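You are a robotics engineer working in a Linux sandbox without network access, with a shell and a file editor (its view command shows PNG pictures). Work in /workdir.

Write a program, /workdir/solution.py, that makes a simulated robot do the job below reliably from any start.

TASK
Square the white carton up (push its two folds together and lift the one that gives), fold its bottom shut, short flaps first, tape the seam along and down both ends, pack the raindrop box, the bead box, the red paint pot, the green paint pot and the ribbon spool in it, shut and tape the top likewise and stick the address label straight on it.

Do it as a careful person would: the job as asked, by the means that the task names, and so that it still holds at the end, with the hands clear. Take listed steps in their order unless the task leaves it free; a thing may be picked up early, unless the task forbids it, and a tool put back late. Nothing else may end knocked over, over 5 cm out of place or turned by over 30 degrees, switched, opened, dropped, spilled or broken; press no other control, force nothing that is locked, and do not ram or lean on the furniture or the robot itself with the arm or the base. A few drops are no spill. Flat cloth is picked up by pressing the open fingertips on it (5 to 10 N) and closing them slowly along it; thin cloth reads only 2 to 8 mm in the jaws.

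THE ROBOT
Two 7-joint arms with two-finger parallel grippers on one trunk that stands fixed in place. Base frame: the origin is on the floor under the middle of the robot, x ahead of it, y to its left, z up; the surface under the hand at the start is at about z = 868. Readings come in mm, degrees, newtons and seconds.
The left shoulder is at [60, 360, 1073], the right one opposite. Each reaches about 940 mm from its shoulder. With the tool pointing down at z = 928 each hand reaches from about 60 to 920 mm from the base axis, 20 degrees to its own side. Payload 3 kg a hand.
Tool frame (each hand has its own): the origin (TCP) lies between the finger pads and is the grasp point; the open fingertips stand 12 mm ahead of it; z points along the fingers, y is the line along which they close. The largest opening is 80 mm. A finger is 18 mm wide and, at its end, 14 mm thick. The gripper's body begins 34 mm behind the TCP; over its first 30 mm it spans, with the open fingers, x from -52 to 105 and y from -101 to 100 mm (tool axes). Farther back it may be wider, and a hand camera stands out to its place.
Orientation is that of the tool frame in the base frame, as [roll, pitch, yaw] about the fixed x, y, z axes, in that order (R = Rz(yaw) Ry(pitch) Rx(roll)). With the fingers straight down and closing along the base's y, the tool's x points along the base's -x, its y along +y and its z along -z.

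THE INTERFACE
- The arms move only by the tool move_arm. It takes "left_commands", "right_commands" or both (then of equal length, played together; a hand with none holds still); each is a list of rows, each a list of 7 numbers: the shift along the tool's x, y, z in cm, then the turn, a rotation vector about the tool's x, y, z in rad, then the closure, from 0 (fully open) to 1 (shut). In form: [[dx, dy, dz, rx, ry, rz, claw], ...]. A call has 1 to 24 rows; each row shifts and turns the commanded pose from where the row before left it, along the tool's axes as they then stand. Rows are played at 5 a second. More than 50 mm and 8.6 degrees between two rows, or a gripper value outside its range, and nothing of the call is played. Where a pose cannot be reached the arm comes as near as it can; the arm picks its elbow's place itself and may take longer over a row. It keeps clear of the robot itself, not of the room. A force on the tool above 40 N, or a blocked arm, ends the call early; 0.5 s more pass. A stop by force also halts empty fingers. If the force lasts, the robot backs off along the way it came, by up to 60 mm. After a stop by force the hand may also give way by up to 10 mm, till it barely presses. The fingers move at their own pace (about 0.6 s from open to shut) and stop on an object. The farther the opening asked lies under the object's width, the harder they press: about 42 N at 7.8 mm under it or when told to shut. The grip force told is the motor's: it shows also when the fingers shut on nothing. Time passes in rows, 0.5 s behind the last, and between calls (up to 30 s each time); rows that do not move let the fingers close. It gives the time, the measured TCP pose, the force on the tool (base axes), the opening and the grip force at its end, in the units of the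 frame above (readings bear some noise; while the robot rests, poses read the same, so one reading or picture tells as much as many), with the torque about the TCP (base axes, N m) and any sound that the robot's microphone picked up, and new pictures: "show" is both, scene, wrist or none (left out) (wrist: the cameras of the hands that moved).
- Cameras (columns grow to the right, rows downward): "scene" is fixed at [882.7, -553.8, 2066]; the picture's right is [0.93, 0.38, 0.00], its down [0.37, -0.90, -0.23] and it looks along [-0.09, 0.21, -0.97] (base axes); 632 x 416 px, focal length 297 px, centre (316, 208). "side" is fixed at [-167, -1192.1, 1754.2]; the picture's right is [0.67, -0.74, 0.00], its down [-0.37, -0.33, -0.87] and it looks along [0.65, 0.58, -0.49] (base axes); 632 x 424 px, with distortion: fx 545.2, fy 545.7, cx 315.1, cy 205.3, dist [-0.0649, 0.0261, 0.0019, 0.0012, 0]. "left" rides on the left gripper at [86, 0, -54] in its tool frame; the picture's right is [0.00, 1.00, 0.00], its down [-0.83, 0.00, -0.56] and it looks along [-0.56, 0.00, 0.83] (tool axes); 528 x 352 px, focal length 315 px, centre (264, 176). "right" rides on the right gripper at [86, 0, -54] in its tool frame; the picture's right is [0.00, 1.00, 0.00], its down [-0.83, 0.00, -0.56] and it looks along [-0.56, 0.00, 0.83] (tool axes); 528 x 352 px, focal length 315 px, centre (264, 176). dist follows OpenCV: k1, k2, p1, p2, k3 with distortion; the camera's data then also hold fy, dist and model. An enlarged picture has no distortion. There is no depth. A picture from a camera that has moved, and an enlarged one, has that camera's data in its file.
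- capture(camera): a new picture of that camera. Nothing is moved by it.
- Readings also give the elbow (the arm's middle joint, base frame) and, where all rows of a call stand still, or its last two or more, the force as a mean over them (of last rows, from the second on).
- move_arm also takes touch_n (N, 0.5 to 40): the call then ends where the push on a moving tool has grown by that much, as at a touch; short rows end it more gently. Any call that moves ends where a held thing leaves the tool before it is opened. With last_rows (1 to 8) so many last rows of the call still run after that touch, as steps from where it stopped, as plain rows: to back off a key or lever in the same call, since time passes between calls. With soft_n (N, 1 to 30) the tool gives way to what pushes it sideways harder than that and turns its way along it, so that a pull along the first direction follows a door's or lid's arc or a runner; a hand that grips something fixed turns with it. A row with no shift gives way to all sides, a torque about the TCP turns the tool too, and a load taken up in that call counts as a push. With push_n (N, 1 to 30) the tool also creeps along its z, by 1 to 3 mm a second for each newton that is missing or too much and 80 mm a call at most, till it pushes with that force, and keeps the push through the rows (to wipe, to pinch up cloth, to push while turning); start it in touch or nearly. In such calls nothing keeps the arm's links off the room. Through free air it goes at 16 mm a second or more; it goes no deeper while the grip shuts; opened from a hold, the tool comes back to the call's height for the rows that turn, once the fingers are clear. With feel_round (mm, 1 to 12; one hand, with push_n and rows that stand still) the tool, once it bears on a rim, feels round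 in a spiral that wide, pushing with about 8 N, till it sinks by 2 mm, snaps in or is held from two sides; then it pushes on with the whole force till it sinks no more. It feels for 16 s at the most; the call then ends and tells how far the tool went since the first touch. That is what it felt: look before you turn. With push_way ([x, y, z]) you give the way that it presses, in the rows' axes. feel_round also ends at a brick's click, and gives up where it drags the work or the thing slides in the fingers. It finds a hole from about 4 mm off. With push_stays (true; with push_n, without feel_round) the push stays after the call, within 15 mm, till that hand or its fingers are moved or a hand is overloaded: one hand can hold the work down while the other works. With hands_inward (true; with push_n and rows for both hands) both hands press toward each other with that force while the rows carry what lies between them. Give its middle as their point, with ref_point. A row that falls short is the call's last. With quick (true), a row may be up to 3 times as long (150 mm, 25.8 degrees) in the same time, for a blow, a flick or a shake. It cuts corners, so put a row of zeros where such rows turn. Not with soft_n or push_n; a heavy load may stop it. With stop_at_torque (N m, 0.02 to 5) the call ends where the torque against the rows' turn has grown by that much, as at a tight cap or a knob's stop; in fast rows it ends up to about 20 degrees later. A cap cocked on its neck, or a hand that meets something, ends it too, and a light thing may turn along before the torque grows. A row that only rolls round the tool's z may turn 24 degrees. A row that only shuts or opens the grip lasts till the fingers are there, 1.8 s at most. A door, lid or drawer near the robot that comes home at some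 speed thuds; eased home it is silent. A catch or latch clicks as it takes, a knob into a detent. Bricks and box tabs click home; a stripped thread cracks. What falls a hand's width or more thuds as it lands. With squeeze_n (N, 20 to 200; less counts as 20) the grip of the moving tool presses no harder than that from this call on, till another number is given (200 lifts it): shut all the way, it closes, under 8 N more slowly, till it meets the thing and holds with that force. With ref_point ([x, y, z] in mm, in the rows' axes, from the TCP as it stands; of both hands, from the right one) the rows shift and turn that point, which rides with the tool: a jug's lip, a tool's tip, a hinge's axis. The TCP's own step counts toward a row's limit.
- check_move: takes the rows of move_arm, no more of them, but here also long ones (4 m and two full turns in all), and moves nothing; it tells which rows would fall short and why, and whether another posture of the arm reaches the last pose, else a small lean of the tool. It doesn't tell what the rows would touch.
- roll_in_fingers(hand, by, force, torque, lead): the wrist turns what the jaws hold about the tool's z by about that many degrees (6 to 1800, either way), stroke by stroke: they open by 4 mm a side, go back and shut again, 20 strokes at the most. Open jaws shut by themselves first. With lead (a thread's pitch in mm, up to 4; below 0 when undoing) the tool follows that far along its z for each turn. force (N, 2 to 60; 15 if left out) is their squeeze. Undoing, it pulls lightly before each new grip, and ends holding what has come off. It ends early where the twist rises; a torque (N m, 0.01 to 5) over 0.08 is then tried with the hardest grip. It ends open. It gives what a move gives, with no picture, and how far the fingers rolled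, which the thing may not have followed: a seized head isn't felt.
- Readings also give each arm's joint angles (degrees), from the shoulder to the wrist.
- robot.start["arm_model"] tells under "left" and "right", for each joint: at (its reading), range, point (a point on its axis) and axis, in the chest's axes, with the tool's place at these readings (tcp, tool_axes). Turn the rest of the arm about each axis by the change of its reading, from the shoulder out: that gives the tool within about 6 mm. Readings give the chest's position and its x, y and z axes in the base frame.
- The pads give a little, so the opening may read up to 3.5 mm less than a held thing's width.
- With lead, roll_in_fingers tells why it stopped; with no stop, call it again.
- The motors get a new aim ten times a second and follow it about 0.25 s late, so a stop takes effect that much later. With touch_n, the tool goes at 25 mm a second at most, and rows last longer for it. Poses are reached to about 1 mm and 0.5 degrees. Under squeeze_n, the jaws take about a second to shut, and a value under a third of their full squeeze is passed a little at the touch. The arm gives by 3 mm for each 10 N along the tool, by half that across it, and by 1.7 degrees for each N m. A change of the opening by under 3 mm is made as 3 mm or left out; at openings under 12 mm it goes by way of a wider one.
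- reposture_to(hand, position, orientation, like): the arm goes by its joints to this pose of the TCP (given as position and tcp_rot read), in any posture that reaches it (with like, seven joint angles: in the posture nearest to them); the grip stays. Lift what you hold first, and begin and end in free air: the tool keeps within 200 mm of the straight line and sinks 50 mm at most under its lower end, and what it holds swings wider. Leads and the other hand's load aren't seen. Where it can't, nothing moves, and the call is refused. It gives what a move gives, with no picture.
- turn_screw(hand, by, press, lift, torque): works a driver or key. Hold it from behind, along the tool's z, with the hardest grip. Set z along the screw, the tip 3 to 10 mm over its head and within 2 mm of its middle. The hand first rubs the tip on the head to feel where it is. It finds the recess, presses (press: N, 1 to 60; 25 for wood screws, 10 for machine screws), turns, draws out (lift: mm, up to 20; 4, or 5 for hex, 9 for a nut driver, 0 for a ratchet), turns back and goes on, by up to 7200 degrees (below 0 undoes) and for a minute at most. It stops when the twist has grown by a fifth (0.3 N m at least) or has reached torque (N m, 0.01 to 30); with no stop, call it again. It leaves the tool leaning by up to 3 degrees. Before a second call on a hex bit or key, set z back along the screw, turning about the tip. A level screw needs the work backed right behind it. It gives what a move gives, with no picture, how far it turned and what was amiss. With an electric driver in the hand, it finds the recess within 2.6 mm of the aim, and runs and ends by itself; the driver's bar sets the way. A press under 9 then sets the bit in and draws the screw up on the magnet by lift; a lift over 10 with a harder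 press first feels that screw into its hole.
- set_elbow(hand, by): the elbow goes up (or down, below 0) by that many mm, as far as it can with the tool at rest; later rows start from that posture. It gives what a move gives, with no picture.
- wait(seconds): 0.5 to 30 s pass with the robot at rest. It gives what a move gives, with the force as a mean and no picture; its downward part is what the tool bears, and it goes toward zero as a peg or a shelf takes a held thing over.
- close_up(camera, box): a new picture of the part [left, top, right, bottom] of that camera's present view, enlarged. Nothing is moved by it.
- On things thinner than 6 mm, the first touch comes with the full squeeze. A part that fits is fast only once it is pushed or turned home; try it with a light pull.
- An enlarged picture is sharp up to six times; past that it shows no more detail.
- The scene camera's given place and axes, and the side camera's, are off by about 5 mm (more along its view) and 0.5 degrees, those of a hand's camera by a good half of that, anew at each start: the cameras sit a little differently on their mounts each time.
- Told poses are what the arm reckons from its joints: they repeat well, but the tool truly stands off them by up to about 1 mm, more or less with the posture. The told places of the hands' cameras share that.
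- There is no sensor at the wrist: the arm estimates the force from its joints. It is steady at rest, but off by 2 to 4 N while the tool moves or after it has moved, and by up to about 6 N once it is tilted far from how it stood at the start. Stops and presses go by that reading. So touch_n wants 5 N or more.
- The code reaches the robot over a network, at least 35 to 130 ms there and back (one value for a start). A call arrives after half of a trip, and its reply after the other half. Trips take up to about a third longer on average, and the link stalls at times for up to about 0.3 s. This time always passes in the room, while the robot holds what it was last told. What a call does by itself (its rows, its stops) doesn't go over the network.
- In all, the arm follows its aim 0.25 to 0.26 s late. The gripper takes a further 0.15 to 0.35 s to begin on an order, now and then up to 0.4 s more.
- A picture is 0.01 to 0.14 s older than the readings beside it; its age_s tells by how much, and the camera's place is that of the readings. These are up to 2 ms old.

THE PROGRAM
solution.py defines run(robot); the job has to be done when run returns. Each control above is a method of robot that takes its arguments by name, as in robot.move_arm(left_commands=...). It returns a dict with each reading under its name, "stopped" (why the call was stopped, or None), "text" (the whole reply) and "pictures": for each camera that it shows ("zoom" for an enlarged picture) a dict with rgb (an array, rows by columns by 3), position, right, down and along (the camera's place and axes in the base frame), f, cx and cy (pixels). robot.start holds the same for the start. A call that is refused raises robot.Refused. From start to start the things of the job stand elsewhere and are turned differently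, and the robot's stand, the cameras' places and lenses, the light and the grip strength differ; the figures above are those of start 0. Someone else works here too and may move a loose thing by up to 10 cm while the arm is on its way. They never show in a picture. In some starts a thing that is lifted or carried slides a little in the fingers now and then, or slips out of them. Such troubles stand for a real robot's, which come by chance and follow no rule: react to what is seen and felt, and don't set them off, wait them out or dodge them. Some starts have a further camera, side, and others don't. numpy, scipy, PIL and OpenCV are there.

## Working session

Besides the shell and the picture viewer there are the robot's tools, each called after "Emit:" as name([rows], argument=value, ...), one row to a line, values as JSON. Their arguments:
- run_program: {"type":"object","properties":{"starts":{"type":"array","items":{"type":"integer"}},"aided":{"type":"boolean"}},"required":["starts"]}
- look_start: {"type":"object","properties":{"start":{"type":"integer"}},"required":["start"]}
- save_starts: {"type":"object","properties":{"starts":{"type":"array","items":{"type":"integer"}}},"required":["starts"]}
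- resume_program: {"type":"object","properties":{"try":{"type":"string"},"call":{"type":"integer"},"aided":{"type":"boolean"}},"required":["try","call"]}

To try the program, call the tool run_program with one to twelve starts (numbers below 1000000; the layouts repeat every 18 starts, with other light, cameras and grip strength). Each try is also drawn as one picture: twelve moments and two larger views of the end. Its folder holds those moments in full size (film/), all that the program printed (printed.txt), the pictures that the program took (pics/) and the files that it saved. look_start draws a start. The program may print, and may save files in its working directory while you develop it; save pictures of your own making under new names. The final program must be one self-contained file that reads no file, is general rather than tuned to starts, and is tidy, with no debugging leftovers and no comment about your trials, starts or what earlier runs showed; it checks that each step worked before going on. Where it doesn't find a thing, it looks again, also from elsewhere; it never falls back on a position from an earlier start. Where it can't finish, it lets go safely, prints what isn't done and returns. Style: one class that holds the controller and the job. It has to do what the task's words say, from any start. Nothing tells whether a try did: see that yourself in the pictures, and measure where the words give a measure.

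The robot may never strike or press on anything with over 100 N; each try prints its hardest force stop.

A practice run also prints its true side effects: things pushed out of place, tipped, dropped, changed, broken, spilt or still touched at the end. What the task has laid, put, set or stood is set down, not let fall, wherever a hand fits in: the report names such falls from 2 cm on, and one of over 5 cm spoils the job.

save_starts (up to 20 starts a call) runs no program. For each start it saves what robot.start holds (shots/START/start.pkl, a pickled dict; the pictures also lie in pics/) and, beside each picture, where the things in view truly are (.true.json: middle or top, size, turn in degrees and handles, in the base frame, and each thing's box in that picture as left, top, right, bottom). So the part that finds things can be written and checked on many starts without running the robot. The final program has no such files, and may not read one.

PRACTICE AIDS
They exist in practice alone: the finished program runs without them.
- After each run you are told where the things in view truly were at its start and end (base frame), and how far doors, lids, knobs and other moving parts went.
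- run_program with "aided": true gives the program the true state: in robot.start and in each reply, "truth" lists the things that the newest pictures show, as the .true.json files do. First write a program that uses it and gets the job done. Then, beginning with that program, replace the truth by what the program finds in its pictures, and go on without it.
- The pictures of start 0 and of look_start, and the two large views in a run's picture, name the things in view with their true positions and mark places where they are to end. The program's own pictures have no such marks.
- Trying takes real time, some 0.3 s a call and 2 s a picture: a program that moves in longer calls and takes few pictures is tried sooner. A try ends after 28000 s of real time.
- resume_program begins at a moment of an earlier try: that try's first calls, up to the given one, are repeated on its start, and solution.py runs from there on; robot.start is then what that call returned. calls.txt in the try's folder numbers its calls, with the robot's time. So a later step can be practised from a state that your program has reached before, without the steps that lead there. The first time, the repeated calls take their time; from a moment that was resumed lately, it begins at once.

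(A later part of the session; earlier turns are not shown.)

Emit:
run_program(starts=[7002,7004,7007,7008,7010,7011,7013,7015,7018,7019])

```text
start 7002: the program ran to its end; ended at 1510 s after 976 calls; force stops 0; side effects: none; picture: runs/115_start7002/film.png
truly, at the start (base frame, mm): white carton middle [710.0, -180.0, 870.0], turned -90.0 degrees; raindrop box middle [727.0, -8.0, 884.0], turned -114.0 degrees; white carton inside top [670.0, -180.0, 971.0], turned -90.0 degrees; bead box middle [681.0, 227.0, 885.0], turned -100.0 degrees; red paint pot middle [606.0, 247.0, 890.0], turned -168.0 degrees; green paint pot middle [767.0, 183.0, 890.0], turned 91.0 degrees; ribbon spool middle [631.0, -23.0, 881.0], turned -124.0 degrees; address label middle [858.0, 50.0, 943.0], turned -90.0 degrees; white carton left bottom flap middle [618.0, -165.0, 877.0], turned to 0.0 degrees (shut 90.0, open 0.0); white carton front bottom flap middle [614.0, -180.0, 870.0], turned to 0.0 degrees (shut 90.0, open 0.0); white carton back bottom flap middle [614.0, -380.0, 881.0], turned to 0.0 degrees (shut 90.0, open 0.0); white carton right bottom flap middle [617.0, -395.0, 873.0], turned to -0.0 degrees (shut 90.0, open 0.0); white carton left wall middle [710.0, -165.0, 877.0], turned to 2.0 degrees (shut 90.0, open 0.0); white carton back wall middle [710.0, -380.0, 881.0], turned to 178.0 degrees (shut 90.0, open 0.0); white carton right wall middle [710.0, -395.0, 873.0], turned to 2.0 degrees (shut 90.0, open 0.0); white carton left top flap middle [802.0, -165.0, 877.0], turned to 0.0 degrees (shut 90.0, open 0.0)
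truly, at the end (base frame, mm): white carton middle [621.0, -46.0, 915.0], turned 8.0 degrees; raindrop box middle [646.0, -201.0, 891.0], turned -172.0 degrees; white carton inside top [636.0, -147.0, 876.0], turned 8.0 degrees; bead box middle [627.0, -74.0, 893.0], turned 99.0 degrees; red paint pot middle [662.0, -131.0, 898.0], turned 106.0 degrees; green paint pot middle [609.0, -138.0, 898.0], turned -126.0 degrees; ribbon spool middle [643.0, -184.0, 920.0], turned 174.0 degrees; address label middle [626.0, -96.0, 963.0], turned -82.0 degrees
truly, parts that move: white carton left bottom flap turns from 90 (shut) to 0 (open) degrees: 0 at the start, -1.4 to 106.2 on the way, 89.8 at the end; white carton front bottom flap turns from 90 (shut) to 0 (open) degrees: 0 at the start, -20.9 to 90.2 on the way, 90 at the end; white carton back bottom flap turns from 90 (shut) to 0 (open) degrees: 0 at the start, -20.8 to 90.2 on the way, 90 at the end; white carton right bottom flap turns from 90 (shut) to 0 (open) degrees: -0 at the start, -1.5 to 106.7 on the way, 89.8 at the end; white carton left wall turns from 90 (shut) to 0 (open) degrees: 2 at the start, 2 to 93.2 on the way, 88.2 at the end; white carton back wall turns from 90 (shut) to 0 (open) degrees: 178 at the start, 86.8 to 178 on the way, 91.8 at the end; white carton right wall turns from 90 (shut) to 0 (open) degrees: 2 at the start, 2 to 93.2 on the way, 88.2 at the end; white carton left top flap turns from 90 (shut) to 0 (open) degrees: 0 at the start, 0 to 103.2 on the way, 89.8 at the end
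The carton is packed, taped and labelled.

start 7004: the program ran to its end; ended at 1435 s after 856 calls; force stops 0; side effects: none; picture: runs/115_start7004/film.png
truly, at the start (base frame, mm): white carton middle [663.0, -235.0, 870.0], turned -99.0 degrees; raindrop box middle [642.0, -40.0, 884.0], turned 88.0 degrees; white carton inside top [624.0, -229.0, 971.0], turned -99.0 degrees; bead box middle [606.0, 193.0, 885.0], turned 162.0 degrees; red paint pot middle [527.0, -31.0, 890.0], turned -79.0 degrees; green paint pot middle [500.0, 74.0, 890.0], turned 126.0 degrees; ribbon spool middle [609.0, 54.0, 881.0], turned 167.0 degrees; address label middle [763.0, 29.0, 943.0], turned -57.0 degrees; label feeder middle [782.0, 41.0, 905.0], turned -57.0 degrees; white carton left bottom flap middle [574.0, -205.0, 877.0], turned to 0.0 degrees (shut 90.0, open 0.0); white carton front bottom flap middle [568.0, -220.0, 870.0], turned to 0.0 degrees (shut 90.0, open 0.0); white carton back bottom flap middle [536.0, -417.0, 881.0], turned to 0.0 degrees (shut 90.0, open 0.0); white carton left wall middle [665.0, -220.0, 877.0], turned to 2.0 degrees (shut 90.0, open 0.0); white carton back wall middle [631.0, -432.0, 881.0], turned to 178.0 degrees (shut 90.0, open 0.0); white carton right bottom flap middle [537.0, -432.0, 873.0], turned to -0.0 degrees (shut 90.0, open 0.0); white carton right wall middle [628.0, -448.0, 873.0], turned to 2.0 degrees (shut 90.0, open 0.0)
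truly, at the end (base frame, mm): white carton middle [510.0, -159.0, 915.0], turned 13.0 degrees; raindrop box middle [548.0, -311.0, 891.0], turned 13.0 degrees; white carton inside top [533.0, -259.0, 876.0], turned 13.0 degrees; bead box middle [519.0, -188.0, 893.0], turned -77.0 degrees; red paint pot middle [558.0, -243.0, 898.0], turned -20.0 degrees; green paint pot middle [509.0, -253.0, 898.0], turned -85.0 degrees; ribbon spool middle [545.0, -298.0, 920.0], turned 100.0 degrees; address label middle [520.0, -210.0, 963.0], turned -78.0 degrees; white carton left top flap middle [471.0, -271.0, 957.0], turned to 89.8 degrees (shut 90.0, open 0.0); white carton back top flap middle [549.0, -307.0, 961.0], turned to 89.6 degrees (shut 90.0, open 0.0); white carton left wall middle [421.0, -284.0, 915.0], turned to 88.4 degrees (shut 90.0, open 0.0); white carton back wall middle [560.0, -357.0, 915.0], turned to 91.6 degrees (shut 90.0, open 0.0); white carton front top flap middle [521.0, -209.0, 961.0], turned to 90.0 degrees (shut 90.0, open 0.0); white carton right top flap middle [600.0, -245.0, 957.0], turned to 89.8 degrees (shut 90.0, open 0.0); white carton left bottom flap middle [471.0, -271.0, 873.0], turned to 89.8 degrees (shut 90.0, open 0.0); open cardboard box middle [717.0, 528.0, 988.0], turned -87.0 degrees
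truly, parts that move: white carton left bottom flap turns from 90 (shut) to 0 (open) degrees: 0 at the start, 0 to 106.8 on the way, 89.8 at the end; white carton front bottom flap turns from 90 (shut) to 0 (open) degrees: 0 at the start, -23.3 to 90.2 on the way, 90 at the end; white carton back bottom flap turns from 90 (shut) to 0 (open) degrees: 0 at the start, -24.4 to 90.2 on the way, 90 at the end; white carton left wall turns from 90 (shut) to 0 (open) degrees: 2 at the start, 2 to 105 on the way, 88.4 at the end; white carton back wall turns from 90 (shut) to 0 (open) degrees: 178 at the start, 75 to 178 on the way, 91.6 at the end; white carton right bottom flap turns from 90 (shut) to 0 (open) degrees: -0 at the start, -0.3 to 107 on the way, 89.8 at the end; white carton right wall turns from 90 (shut) to 0 (open) degrees: 2 at the start, 2 to 105 on the way, 88.4 at the end; third bench drawer slides from 0 (shut) to 360 (open) mm: 0 at the start, 0 to 0 on the way, 0 at the end
The carton is packed, taped and labelled.

start 7007: the program ran to its end; ended at 1435 s after 851 calls; force stops 0; side effects: none; picture: runs/115_start7007/film.png
truly, at the start (base frame, mm): white carton middle [557.0, -238.0, 870.0], turned -89.0 degrees; raindrop box middle [563.0, -57.0, 884.0], turned 42.0 degrees; white carton inside top [518.0, -239.0, 971.0], turned -89.0 degrees; bead box middle [551.0, 173.0, 885.0], turned 36.0 degrees; red paint pot middle [422.0, -64.0, 890.0], turned -17.0 degrees; green paint pot middle [499.0, 43.0, 890.0], turned 160.0 degrees; ribbon spool middle [631.0, 45.0, 881.0], turned 176.0 degrees; address label middle [730.0, 12.0, 943.0], turned -106.0 degrees; white carton left bottom flap middle [465.0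, -226.0, 877.0], turned to 0.0 degrees (shut 90.0, open 0.0); white carton front bottom flap middle [461.0, -241.0, 870.0], turned to 0.0 degrees (shut 90.0, open 0.0); white carton back bottom flap middle [466.0, -441.0, 881.0], turned to 0.0 degrees (shut 90.0, open 0.0); white carton left wall middle [557.0, -223.0, 877.0], turned to 2.0 degrees (shut 90.0, open 0.0); white carton right bottom flap middle [471.0, -456.0, 873.0], turned to -0.0 degrees (shut 90.0, open 0.0); white carton back wall middle [563.0, -438.0, 881.0], turned to 178.0 degrees (shut 90.0, open 0.0); white carton right wall middle [563.0, -454.0, 873.0], turned to 2.0 degrees (shut 90.0, open 0.0); white carton left top flap middle [649.0, -221.0, 877.0], turned to 0.0 degrees (shut 90.0, open 0.0)
truly, at the end (base frame, mm): white carton middle [514.0, -102.0, 915.0], turned 15.0 degrees; raindrop box middle [558.0, -255.0, 891.0], turned 15.0 degrees; white carton inside top [541.0, -200.0, 876.0], turned 15.0 degrees; bead box middle [525.0, -129.0, 893.0], turned 105.0 degrees; red paint pot middle [565.0, -182.0, 898.0], turned 83.0 degrees; green paint pot middle [514.0, -195.0, 898.0], turned -46.0 degrees; ribbon spool middle [553.0, -238.0, 920.0], turned 111.0 degrees; address label middle [525.0, -153.0, 963.0], turned -74.0 degrees; open cardboard box middle [667.0, 528.0, 988.0], turned -87.0 degrees; white carton left top flap middle [479.0, -215.0, 957.0], turned to 89.8 degrees (shut 90.0, open 0.0); white carton back top flap middle [560.0, -247.0, 961.0], turned to 89.7 degrees (shut 90.0, open 0.0); white carton left wall middle [431.0, -230.0, 915.0], turned to 88.2 degrees (shut 90.0, open 0.0); white carton back wall middle [574.0, -296.0, 915.0], turned to 91.8 degrees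 (shut 90.0, open 0.0); red tape gun middle [575.0, -630.0, 897.0], turned 14.0 degrees
truly, parts that move: white carton left bottom flap turns from 90 (shut) to 0 (open) degrees: 0 at the start, -0.2 to 108.3 on the way, 89.8 at the end; white carton front bottom flap turns from 90 (shut) to 0 (open) degrees: 0 at the start, -21.2 to 90.2 on the way, 90 at the end; white carton back bottom flap turns from 90 (shut) to 0 (open) degrees: 0 at the start, -23 to 90.2 on the way, 90 at the end; white carton left wall turns from 90 (shut) to 0 (open) degrees: 2 at the start, 2 to 103 on the way, 88.2 at the end; white carton right bottom flap turns from 90 (shut) to 0 (open) degrees: -0 at the start, -1.5 to 105.4 on the way, 89.8 at the end; white carton back wall turns from 90 (shut) to 0 (open) degrees: 178 at the start, 77 to 178 on the way, 91.8 at the end; white carton right wall turns from 90 (shut) to 0 (open) degrees: 2 at the start, 2 to 103 on the way, 88.2 at the end; white carton left top flap turns from 90 (shut) to 0 (open) degrees: 0 at the start, 0 to 103.1 on the way, 89.8 at the end
The carton is packed, taped and labelled.

start 7008: the program ran to its end; ended at 1378 s after 865 calls; force stops 0; side effects: none; picture: runs/115_start7008/film.png
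truly, at the start (base frame, mm): raindrop box middle [562.0, 49.0, 884.0], turned 16.0 degrees; white carton inside top [462.0, -167.0, 971.0], turned -83.0 degrees; bead box middle [624.0, 168.0, 885.0], turned 13.0 degrees; red paint pot middle [436.0, 92.0, 890.0], turned -82.0 degrees; green paint pot middle [586.0, 300.0, 890.0], turned -89.0 degrees; ribbon spool middle [449.0, 185.0, 881.0], turned 75.0 degrees; address label middle [749.0, 120.0, 943.0], turned -64.0 degrees; label feeder middle [770.0, 130.0, 905.0], turned -64.0 degrees; white carton back wall middle [525.0, -360.0, 881.0], turned to 178.0 degrees (shut 90.0, open 0.0); white carton back top flap middle [621.0, -349.0, 881.0], turned to 0.0 degrees (shut 90.0, open 0.0); white carton right wall middle [527.0, -376.0, 873.0], turned to 2.0 degrees (shut 90.0, open 0.0); white carton back bottom flap middle [430.0, -372.0, 881.0], turned to 0.0 degrees (shut 90.0, open 0.0); white carton right bottom flap middle [435.0, -386.0, 873.0], turned to -0.0 degrees (shut 90.0, open 0.0); white carton left wall middle [500.0, -147.0, 877.0], turned to 2.0 degrees (shut 90.0, open 0.0); white carton left top flap middle [591.0, -136.0, 877.0], turned to 0.0 degrees (shut 90.0, open 0.0); white carton front top flap middle [597.0, -150.0, 870.0], turned to 0.0 degrees (shut 90.0, open 0.0)
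truly, at the end (base frame, mm): white carton middle [500.0, -52.0, 915.0], turned 18.0 degrees; raindrop box middle [552.0, -202.0, 891.0], turned 18.0 degrees; white carton inside top [532.0, -149.0, 876.0], turned 18.0 degrees; bead box middle [512.0, -78.0, 893.0], turned 107.0 degrees; red paint pot middle [554.0, -132.0, 898.0], turned -14.0 degrees; green paint pot middle [506.0, -143.0, 898.0], turned 94.0 degrees; ribbon spool middle [546.0, -185.0, 920.0], turned 3.0 degrees; address label middle [519.0, -99.0, 963.0], turned -72.0 degrees; red tape gun middle [564.0, -542.0, 897.0], turned 8.0 degrees; open cardboard box middle [667.0, 628.0, 988.0], turned -87.0 degrees; white carton left top flap middle [471.0, -167.0, 957.0], turned to 89.8 degrees (shut 90.0, open 0.0); white carton back top flap middle [553.0, -195.0, 961.0], turned to 89.7 degrees (shut 90.0, open 0.0); white carton left wall middle [424.0, -184.0, 915.0], turned to 88.4 degrees (shut 90.0, open 0.0); white carton back wall middle [569.0, -244.0, 915.0], turned to 91.6 degrees (shut 90.0, open 0.0)
truly, parts that move: white carton back wall turns from 90 (shut) to 0 (open) degrees: 178 at the start, 75.9 to 178 on the way, 91.6 at the end; white carton back top flap turns from 90 (shut) to 0 (open) degrees: 0 at the start, -17.3 to 90.2 on the way, 89.7 at the end; white carton right wall turns from 90 (shut) to 0 (open) degrees: 2 at the start, 2 to 104.1 on the way, 88.4 at the end; white carton back bottom flap turns from 90 (shut) to 0 (open) degrees: 0 at the start, -23.4 to 90.2 on the way, 90 at the end; white carton right bottom flap turns from 90 (shut) to 0 (open) degrees: -0 at the start, -0.3 to 105.6 on the way, 89.8 at the end; white carton left wall turns from 90 (shut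) to 0 (open) degrees: 2 at the start, 2 to 104.1 on the way, 88.4 at the end; white carton left top flap turns from 90 (shut) to 0 (open) degrees: 0 at the start, 0 to 103.2 on the way, 89.8 at the end; white carton front top flap turns from 90 (shut) to 0 (open) degrees: 0 at the start, -17.2 to 90.2 on the way, 90 at the end
Setback: the red paint pot slipped out
The carton is packed, taped and labelled.

start 7010: the program ran to its end; ended at 1522 s after 945 calls; force stops 0; side effects: none; picture: runs/115_start7010/film.png
truly, at the start (base frame, mm): raindrop box middle [450.0, 10.0, 884.0], turned -150.0 degrees; white carton inside top [520.0, -280.0, 971.0], turned -90.0 degrees; bead box middle [606.0, -15.0, 885.0], turned -148.0 degrees; red paint pot middle [426.0, 121.0, 890.0], turned 10.0 degrees; green paint pot middle [607.0, 82.0, 890.0], turned 20.0 degrees; ribbon spool middle [508.0, 117.0, 881.0], turned 32.0 degrees; address label middle [708.0, -50.0, 943.0], turned -90.0 degrees; open cardboard box middle [667.0, 478.0, 988.0], turned -87.0 degrees; white carton left bottom flap middle [468.0, -265.0, 877.0], turned to 0.0 degrees (shut 90.0, open 0.0); white carton left wall middle [560.0, -265.0, 877.0], turned to 2.0 degrees (shut 90.0, open 0.0); white carton front bottom flap middle [464.0, -280.0, 870.0], turned to 0.0 degrees (shut 90.0, open 0.0); white carton back bottom flap middle [464.0, -480.0, 881.0], turned to 0.0 degrees (shut 90.0, open 0.0); white carton back wall middle [560.0, -480.0, 881.0], turned to 178.0 degrees (shut 90.0, open 0.0); white carton left top flap middle [652.0, -265.0, 877.0], turned to 0.0 degrees (shut 90.0, open 0.0); white carton front top flap middle [656.0, -280.0, 870.0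], turned to 0.0 degrees (shut 90.0, open 0.0); white carton right bottom flap middle [468.0, -495.0, 873.0], turned to -0.0 degrees (shut 90.0, open 0.0)
truly, at the end (base frame, mm): white carton middle [501.0, -164.0, 915.0], turned 16.0 degrees; raindrop box middle [546.0, -317.0, 891.0], turned 16.0 degrees; white carton inside top [530.0, -262.0, 876.0], turned 16.0 degrees; bead box middle [508.0, -189.0, 893.0], turned 106.0 degrees; red paint pot middle [550.0, -243.0, 898.0], turned 71.0 degrees; green paint pot middle [502.0, -256.0, 898.0], turned 170.0 degrees; ribbon spool middle [540.0, -298.0, 920.0], turned -42.0 degrees; address label middle [509.0, -215.0, 963.0], turned -73.0 degrees; white carton left top flap middle [466.0, -281.0, 957.0], turned to 89.8 degrees (shut 90.0, open 0.0); white carton back top flap middle [544.0, -311.0, 961.0], turned to 89.7 degrees (shut 90.0, open 0.0); white carton left wall middle [418.0, -295.0, 915.0], turned to 89.9 degrees (shut 90.0, open 0.0); white carton back wall middle [558.0, -360.0, 915.0], turned to 90.1 degrees (shut 90.0, open 0.0); open cardboard box middle [667.0, 478.0, 988.0], turned -87.0 degrees; white carton front top flap middle [515.0, -213.0, 961.0], turned to 90.0 degrees (shut 90.0, open 0.0); white carton left bottom flap middle [466.0, -281.0, 873.0], turned to 89.8 degrees (shut 90.0, open 0.0); white carton right top flap middle [593.0, -243.0, 957.0], turned to 89.8 degrees (shut 90.0, open 0.0)
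truly, parts that move: white carton left bottom flap turns from 90 (shut) to 0 (open) degrees: 0 at the start, 0 to 107.8 on the way, 89.8 at the end; white carton left wall turns from 90 (shut) to 0 (open) degrees: 2 at the start, 2 to 104.1 on the way, 89.9 at the end; white carton front bottom flap turns from 90 (shut) to 0 (open) degrees: 0 at the start, -23.3 to 90.2 on the way, 90 at the end; white carton back bottom flap turns from 90 (shut) to 0 (open) degrees: 0 at the start, -24.5 to 90.2 on the way, 90 at the end; white carton back wall turns from 90 (shut) to 0 (open) degrees: 178 at the start, 75.9 to 178 on the way, 90.1 at the end; white carton left top flap turns from 90 (shut) to 0 (open) degrees: 0 at the start, 0 to 103.2 on the way, 89.8 at the end; white carton front top flap turns from 90 (shut) to 0 (open) degrees: 0 at the start, -16.8 to 90.2 on the way, 90 at the end; white carton right bottom flap turns from 90 (shut) to 0 (open) degrees: -0 at the start, -0.7 to 105.7 on the way, 89.8 at the end
Setback: a flap is jammed
The carton is packed, taped and labelled.

start 7011: the program ran to its end; ended at 1441 s after 929 calls; force stops 0; side effects: none; picture: runs/115_start7011/film.png
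truly, at the start (base frame, mm): white carton middle [725.0, -197.0, 870.0], turned -104.0 degrees; raindrop box middle [730.0, 9.0, 884.0], turned 17.0 degrees; white carton inside top [687.0, -187.0, 971.0], turned -104.0 degrees; bead box middle [701.0, 164.0, 885.0], turned -5.0 degrees; red paint pot middle [647.0, 241.0, 890.0], turned 9.0 degrees; green paint pot middle [520.0, 59.0, 890.0], turned 46.0 degrees; ribbon spool middle [606.0, 117.0, 881.0], turned -147.0 degrees; address label middle [871.0, -29.0, 943.0], turned -88.0 degrees; white carton back bottom flap middle [582.0, -366.0, 881.0], turned to 0.0 degrees (shut 90.0, open 0.0); white carton right bottom flap middle [582.0, -382.0, 873.0], turned to -0.0 degrees (shut 90.0, open 0.0); white carton back wall middle [676.0, -390.0, 881.0], turned to 178.0 degrees (shut 90.0, open 0.0); white carton back top flap middle [769.0, -414.0, 881.0], turned to 0.0 degrees (shut 90.0, open 0.0); white carton front bottom flap middle [632.0, -173.0, 870.0], turned to 0.0 degrees (shut 90.0, open 0.0); white carton left bottom flap middle [640.0, -159.0, 877.0], turned to 0.0 degrees (shut 90.0, open 0.0); white carton left wall middle [729.0, -182.0, 877.0], turned to 2.0 degrees (shut 90.0, open 0.0); white carton left top flap middle [819.0, -205.0, 877.0], turned to 0.0 degrees (shut 90.0, open 0.0)
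truly, at the end (base frame, mm): white carton middle [566.0, -100.0, 915.0], turned 10.0 degrees; raindrop box middle [597.0, -258.0, 891.0], turned 10.0 degrees; white carton inside top [584.0, -200.0, 876.0], turned 10.0 degrees; bead box middle [573.0, -129.0, 893.0], turned 100.0 degrees; red paint pot middle [612.0, -184.0, 898.0], turned 65.0 degrees; green paint pot middle [558.0, -193.0, 898.0], turned -130.0 degrees; ribbon spool middle [593.0, -239.0, 920.0], turned 133.0 degrees; address label middle [579.0, -151.0, 963.0], turned -80.0 degrees; white carton left top flap middle [521.0, -210.0, 957.0], turned to 89.8 degrees (shut 90.0, open 0.0); white carton back top flap middle [599.0, -250.0, 961.0], turned to 89.7 degrees (shut 90.0, open 0.0); white carton left wall middle [472.0, -220.0, 915.0], turned to 88.2 degrees (shut 90.0, open 0.0); white carton back wall middle [607.0, -300.0, 915.0], turned to 91.8 degrees (shut 90.0, open 0.0)
truly, parts that move: white carton back bottom flap turns from 90 (shut) to 0 (open) degrees: 0 at the start, -24.1 to 90.2 on the way, 90 at the end; white carton right bottom flap turns from 90 (shut) to 0 (open) degrees: -0 at the start, -0 to 106.4 on the way, 89.8 at the end; white carton back wall turns from 90 (shut) to 0 (open) degrees: 178 at the start, 74.8 to 178 on the way, 91.8 at the end; white carton back top flap turns from 90 (shut) to 0 (open) degrees: 0 at the start, -17.6 to 90.2 on the way, 89.7 at the end; white carton front bottom flap turns from 90 (shut) to 0 (open) degrees: 0 at the start, -24.1 to 90.2 on the way, 90 at the end; white carton left bottom flap turns from 90 (shut) to 0 (open) degrees: 0 at the start, 0 to 107.9 on the way, 89.8 at the end; white carton left wall turns from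 90 (shut) to 0 (open) degrees: 2 at the start, 2 to 105.2 on the way, 88.2 at the end; white carton left top flap turns from 90 (shut) to 0 (open) degrees: 0 at the start, 0 to 103.1 on the way, 89.8 at the end
Setback: stopped in row 6 (right hand): the held thing left the tool; the commanded pose is now the measured one
The carton is packed, taped and labelled.

start 7013: the program ran to its end; ended at 315 s after 218 calls; force stops 0; side effects: none; picture: runs/115_start7013/film.png
truly, at the start (base frame, mm): white carton middle [660.0, -130.0, 870.0], turned -90.0 degrees; raindrop box middle [707.0, 53.0, 884.0], turned -52.0 degrees; white carton inside top [620.0, -130.0, 971.0], turned -90.0 degrees; bead box middle [682.0, 155.0, 885.0], turned -31.0 degrees; red paint pot middle [522.0, 42.0, 890.0], turned -37.0 degrees; green paint pot middle [527.0, 277.0, 890.0], turned 173.0 degrees; ribbon spool middle [711.0, 240.0, 881.0], turned -138.0 degrees; address label middle [808.0, 100.0, 943.0], turned -90.0 degrees; white carton back bottom flap middle [564.0, -330.0, 881.0], turned to 0.0 degrees (shut 90.0, open 0.0); white carton back wall middle [660.0, -330.0, 881.0], turned to 178.0 degrees (shut 90.0, open 0.0); white carton right bottom flap middle [568.0, -345.0, 873.0], turned to -0.0 degrees (shut 90.0, open 0.0); white carton right wall middle [660.0, -345.0, 873.0], turned to 2.0 degrees (shut 90.0, open 0.0); white carton front bottom flap middle [564.0, -130.0, 870.0], turned to 0.0 degrees (shut 90.0, open 0.0); white carton left bottom flap middle [568.0, -115.0, 877.0], turned to 0.0 degrees (shut 90.0, open 0.0); white carton back top flap middle [756.0, -330.0, 881.0], turned to 0.0 degrees (shut 90.0, open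 0.0); white carton left wall middle [660.0, -115.0, 877.0], turned to 2.0 degrees (shut 90.0, open 0.0)
truly, at the end (base frame, mm): raindrop box middle [516.0, 135.0, 884.0], turned -89.0 degrees; white carton inside top [534.0, -92.0, 971.0], turned -90.0 degrees; bead box middle [682.0, 155.0, 885.0], turned -31.0 degrees; red paint pot middle [608.0, 224.0, 890.0], turned -38.0 degrees; green paint pot middle [527.0, 277.0, 890.0], turned 173.0 degrees; ribbon spool middle [711.0, 240.0, 881.0], turned -138.0 degrees; address label middle [808.0, 100.0, 943.0], turned -90.0 degrees; white carton back bottom flap middle [476.0, -292.0, 880.0], turned to 0.3 degrees (shut 90.0, open 0.0); white carton right bottom flap middle [480.0, -307.0, 873.0], turned to -0.0 degrees (shut 90.0, open 0.0); white carton right wall middle [573.0, -308.0, 873.0], turned to 2.0 degrees (shut 90.0, open 0.0); white carton back wall middle [573.0, -293.0, 881.0], turned to 178.0 degrees (shut 90.0, open 0.0)
truly, parts that move: white carton back bottom flap turns from 90 (shut) to 0 (open) degrees: 0 at the start, 0 to 0.4 on the way, 0.3 at the end; white carton back wall turns from 90 (shut) to 0 (open) degrees: 178 at the start, 178 to 178 on the way, 178 at the end; white carton right bottom flap turns from 90 (shut) to 0 (open) degrees: -0 at the start, -0 to -0 on the way, -0 at the end; white carton right wall turns from 90 (shut) to 0 (open) degrees: 2 at the start, 2 to 2 on the way, 2 at the end; white carton front bottom flap turns from 90 (shut) to 0 (open) degrees: 0 at the start, 0 to 0.1 on the way, 0.1 at the end; white carton left bottom flap turns from 90 (shut) to 0 (open) degrees: 0 at the start, 0 to 0.3 on the way, 0.2 at the end; white carton back top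 flap turns from 90 (shut) to 0 (open) degrees: 0 at the start, 0 to 0 on the way, 0 at the end; white carton left wall turns from 90 (shut) to 0 (open) degrees: 2 at the start, 2 to 2 on the way, 2 at the end
Setback: could not slide the flat carton into place
Not done: square the carton up; fold its bottom shut; tape its bottom; turn it over; pack the raindrop box; pack the bead box; pack the red paint pot; pack the green paint pot; pack the ribbon spool; fold its top shut; tape its top; stick the label on

start 7015: the program ran to its end; ended at 1295 s after 853 calls; force stops 0; side effects: none; picture: runs/115_start7015/film.png
truly, at the start (base frame, mm): white carton middle [660.0, -80.0, 870.0], turned -90.0 degrees; raindrop box middle [681.0, 88.0, 884.0], turned 57.0 degrees; white carton inside top [620.0, -80.0, 971.0], turned -90.0 degrees; bead box middle [653.0, 230.0, 885.0], turned -104.0 degrees; red paint pot middle [560.0, 86.0, 890.0], turned 61.0 degrees; green paint pot middle [641.0, 294.0, 890.0], turned 172.0 degrees; ribbon spool middle [526.0, 324.0, 881.0], turned 68.0 degrees; address label middle [808.0, 150.0, 943.0], turned -90.0 degrees; white carton back bottom flap middle [564.0, -280.0, 881.0], turned to 0.0 degrees (shut 90.0, open 0.0); white carton right bottom flap middle [568.0, -295.0, 873.0], turned to -0.0 degrees (shut 90.0, open 0.0); white carton back wall middle [660.0, -280.0, 881.0], turned to 178.0 degrees (shut 90.0, open 0.0); white carton left bottom flap middle [568.0, -65.0, 877.0], turned to 0.0 degrees (shut 90.0, open 0.0); white carton front bottom flap middle [564.0, -80.0, 870.0], turned to 0.0 degrees (shut 90.0, open 0.0); white carton left wall middle [660.0, -65.0, 877.0], turned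 to 2.0 degrees (shut 90.0, open 0.0); white carton back top flap middle [756.0, -280.0, 881.0], turned to 0.0 degrees (shut 90.0, open 0.0); white carton left top flap middle [752.0, -65.0, 877.0], turned to 0.0 degrees (shut 90.0, open 0.0)
truly, at the end (base frame, mm): white carton middle [605.0, 22.0, 915.0], turned 12.0 degrees; raindrop box middle [638.0, -133.0, 891.0], turned 12.0 degrees; white carton inside top [626.0, -78.0, 876.0], turned 12.0 degrees; bead box middle [610.0, -3.0, 893.0], turned 103.0 degrees; red paint pot middle [649.0, -57.0, 898.0], turned 118.0 degrees; green paint pot middle [596.0, -70.0, 898.0], turned -41.0 degrees; ribbon spool middle [634.0, -115.0, 920.0], turned -9.0 degrees; address label middle [618.0, -29.0, 963.0], turned -78.0 degrees
truly, parts that move: white carton back bottom flap turns from 90 (shut) to 0 (open) degrees: 0 at the start, -23.7 to 90.2 on the way, 90 at the end; white carton right bottom flap turns from 90 (shut) to 0 (open) degrees: -0 at the start, -0 to 107.5 on the way, 89.8 at the end; white carton back wall turns from 90 (shut) to 0 (open) degrees: 178 at the start, 74.8 to 178 on the way, 90.1 at the end; white carton left bottom flap turns from 90 (shut) to 0 (open) degrees: 0 at the start, 0 to 108.6 on the way, 89.8 at the end; white carton front bottom flap turns from 90 (shut) to 0 (open) degrees: 0 at the start, -25.2 to 90.2 on the way, 90 at the end; white carton left wall turns from 90 (shut) to 0 (open) degrees: 2 at the start, 2 to 105.2 on the way, 89.9 at the end; white carton back top flap turns from 90 (shut) to 0 (open) degrees: 0 at the start, -17.2 to 90.2 on the way, 89.7 at the end; white carton left top flap turns from 90 (shut) to 0 (open) degrees: 0 at the start, 0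 to 103.2 on the way, 89.9 at the end
The carton is packed, taped and labelled.

start 7018: the program ran to its end; ended at 1620 s after 1038 calls; force stops 0; side effects: none; picture: runs/115_start7018/film.png
truly, at the start (base frame, mm): white carton middle [659.0, -290.0, 870.0], turned -108.0 degrees; raindrop box middle [674.0, 168.0, 884.0], turned -52.0 degrees; white carton inside top [622.0, -278.0, 971.0], turned -108.0 degrees; bead box middle [566.0, 32.0, 885.0], turned 126.0 degrees; red paint pot middle [486.0, -194.0, 890.0], turned -109.0 degrees; green paint pot middle [567.0, -48.0, 890.0], turned -76.0 degrees; ribbon spool middle [653.0, -52.0, 881.0], turned -156.0 degrees; address label middle [805.0, -77.0, 943.0], turned -84.0 degrees; white carton left bottom flap middle [576.0, -247.0, 877.0], turned to 0.0 degrees (shut 90.0, open 0.0); white carton back bottom flap middle [506.0, -451.0, 881.0], turned to 0.0 degrees (shut 90.0, open 0.0); white carton front bottom flap middle [568.0, -261.0, 870.0], turned to 0.0 degrees (shut 90.0, open 0.0); white carton right bottom flap middle [505.0, -466.0, 873.0], turned to -0.0 degrees (shut 90.0, open 0.0); white carton left wall middle [664.0, -276.0, 877.0], turned to 2.0 degrees (shut 90.0, open 0.0); white carton back wall middle [598.0, -480.0, 881.0], turned to 178.0 degrees (shut 90.0, open 0.0); white carton right wall middle [593.0, -495.0, 873.0], turned to 2.0 degrees (shut 90.0, open 0.0); white carton left top flap middle [752.0, -304.0, 877.0], turned to 0.0 degrees (shut 90.0, open 0.0)
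truly, at the end (base frame, mm): white carton middle [498.0, -163.0, 915.0], turned 13.0 degrees; raindrop box middle [537.0, -320.0, 891.0], turned -167.0 degrees; white carton inside top [520.0, -263.0, 876.0], turned 13.0 degrees; bead box middle [509.0, -193.0, 893.0], turned -77.0 degrees; red paint pot middle [547.0, -247.0, 898.0], turned -49.0 degrees; green paint pot middle [495.0, -258.0, 898.0], turned 42.0 degrees; ribbon spool middle [533.0, -303.0, 920.0], turned 127.0 degrees; address label middle [505.0, -217.0, 963.0], turned -78.0 degrees; white carton left top flap middle [458.0, -275.0, 957.0], turned to 89.8 degrees (shut 90.0, open 0.0); white carton back top flap middle [537.0, -311.0, 961.0], turned to 89.7 degrees (shut 90.0, open 0.0); white carton left wall middle [409.0, -288.0, 915.0], turned to 88.4 degrees (shut 90.0, open 0.0); white carton back wall middle [548.0, -361.0, 915.0], turned to 91.6 degrees (shut 90.0, open 0.0); white carton front top flap middle [509.0, -213.0, 961.0], turned to 90.0 degrees (shut 90.0, open 0.0); white carton right top flap middle [588.0, -249.0, 957.0], turned to 89.8 degrees (shut 90.0, open 0.0); white carton left bottom flap middle [458.0, -275.0, 873.0], turned to 89.8 degrees (shut 90.0, open 0.0); open cardboard box middle [717.0, 478.0, 988.0], turned -87.0 degrees
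truly, parts that move: white carton left bottom flap turns from 90 (shut) to 0 (open) degrees: 0 at the start, -0.1 to 108.3 on the way, 89.8 at the end; white carton back bottom flap turns from 90 (shut) to 0 (open) degrees: 0 at the start, -22.9 to 90.2 on the way, 90 at the end; white carton front bottom flap turns from 90 (shut) to 0 (open) degrees: 0 at the start, -21.9 to 90.2 on the way, 90 at the end; white carton right bottom flap turns from 90 (shut) to 0 (open) degrees: -0 at the start, -1.5 to 105.6 on the way, 89.8 at the end; white carton left wall turns from 90 (shut) to 0 (open) degrees: 2 at the start, 2 to 103.7 on the way, 88.4 at the end; white carton back wall turns from 90 (shut) to 0 (open) degrees: 178 at the start, 76.3 to 178 on the way, 91.6 at the end; white carton right wall turns from 90 (shut) to 0 (open) degrees: 2 at the start, 2 to 103.7 on the way, 88.4 at the end; white carton left top flap turns from 90 (shut) to 0 (open) degrees: 0 at the start, 0 to 103.2 on the way, 89.8 at the end
Setback: the tape does not stick
The carton is packed, taped and labelled.

start 7019: the program ran to its end; ended at 1269 s after 834 calls; force stops 0; side effects: none; picture: runs/115_start7019/film.png
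truly, at the start (base frame, mm): white carton middle [610.0, -80.0, 870.0], turned -90.0 degrees; raindrop box middle [645.0, 97.0, 884.0], turned 3.0 degrees; white carton inside top [570.0, -80.0, 971.0], turned -90.0 degrees; bead box middle [632.0, 287.0, 885.0], turned 33.0 degrees; red paint pot middle [499.0, 150.0, 890.0], turned -123.0 degrees; green paint pot middle [492.0, 313.0, 890.0], turned 19.0 degrees; ribbon spool middle [479.0, 242.0, 881.0], turned -117.0 degrees; address label middle [758.0, 150.0, 943.0], turned -90.0 degrees; white carton back wall middle [610.0, -280.0, 881.0], turned to 178.0 degrees (shut 90.0, open 0.0); white carton right wall middle [610.0, -295.0, 873.0], turned to 2.0 degrees (shut 90.0, open 0.0); white carton back bottom flap middle [514.0, -280.0, 881.0], turned to 0.0 degrees (shut 90.0, open 0.0); white carton back top flap middle [706.0, -280.0, 881.0], turned to 0.0 degrees (shut 90.0, open 0.0); white carton right bottom flap middle [518.0, -295.0, 873.0], turned to -0.0 degrees (shut 90.0, open 0.0); white carton right top flap middle [702.0, -295.0, 873.0], turned to -0.0 degrees (shut 90.0, open 0.0); white carton left wall middle [610.0, -65.0, 877.0], turned to 2.0 degrees (shut 90.0, open 0.0); white carton left bottom flap middle [518.0, -65.0, 877.0], turned to 0.0 degrees (shut 90.0, open 0.0)
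truly, at the end (base frame, mm): white carton middle [555.0, 13.0, 915.0], turned 15.0 degrees; raindrop box middle [601.0, -140.0, 891.0], turned 15.0 degrees; white carton inside top [582.0, -85.0, 876.0], turned 15.0 degrees; bead box middle [566.0, -13.0, 893.0], turned 105.0 degrees; red paint pot middle [608.0, -65.0, 898.0], turned -24.0 degrees; green paint pot middle [557.0, -80.0, 898.0], turned 119.0 degrees; ribbon spool middle [596.0, -123.0, 920.0], turned 168.0 degrees; address label middle [570.0, -35.0, 963.0], turned -75.0 degrees; red tape gun middle [622.0, -520.0, 897.0], turned 10.0 degrees
truly, parts that move: white carton back wall turns from 90 (shut) to 0 (open) degrees: 178 at the start, 76.3 to 178 on the way, 91.8 at the end; white carton right wall turns from 90 (shut) to 0 (open) degrees: 2 at the start, 2 to 103.7 on the way, 88.2 at the end; white carton back bottom flap turns from 90 (shut) to 0 (open) degrees: 0 at the start, -22.8 to 90.2 on the way, 90 at the end; white carton back top flap turns from 90 (shut) to 0 (open) degrees: 0 at the start, -17.8 to 90.2 on the way, 89.7 at the end; white carton right bottom flap turns from 90 (shut) to 0 (open) degrees: -0 at the start, -0.9 to 104.7 on the way, 89.8 at the end; white carton right top flap turns from 90 (shut) to 0 (open) degrees: -0 at the start, -0 to 103.2 on the way, 89.8 at the end; white carton left wall turns from 90 (shut) to 0 (open) degrees: 2 at the start, 2 to 103.7 on the way, 88.2 at the end; white carton left bottom flap turns from 90 (shut) to 0 (open) degrees: 0 at the start, 0 to 107.6 on the way, 89.8 at the end
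The carton is packed, taped and labelled.
```

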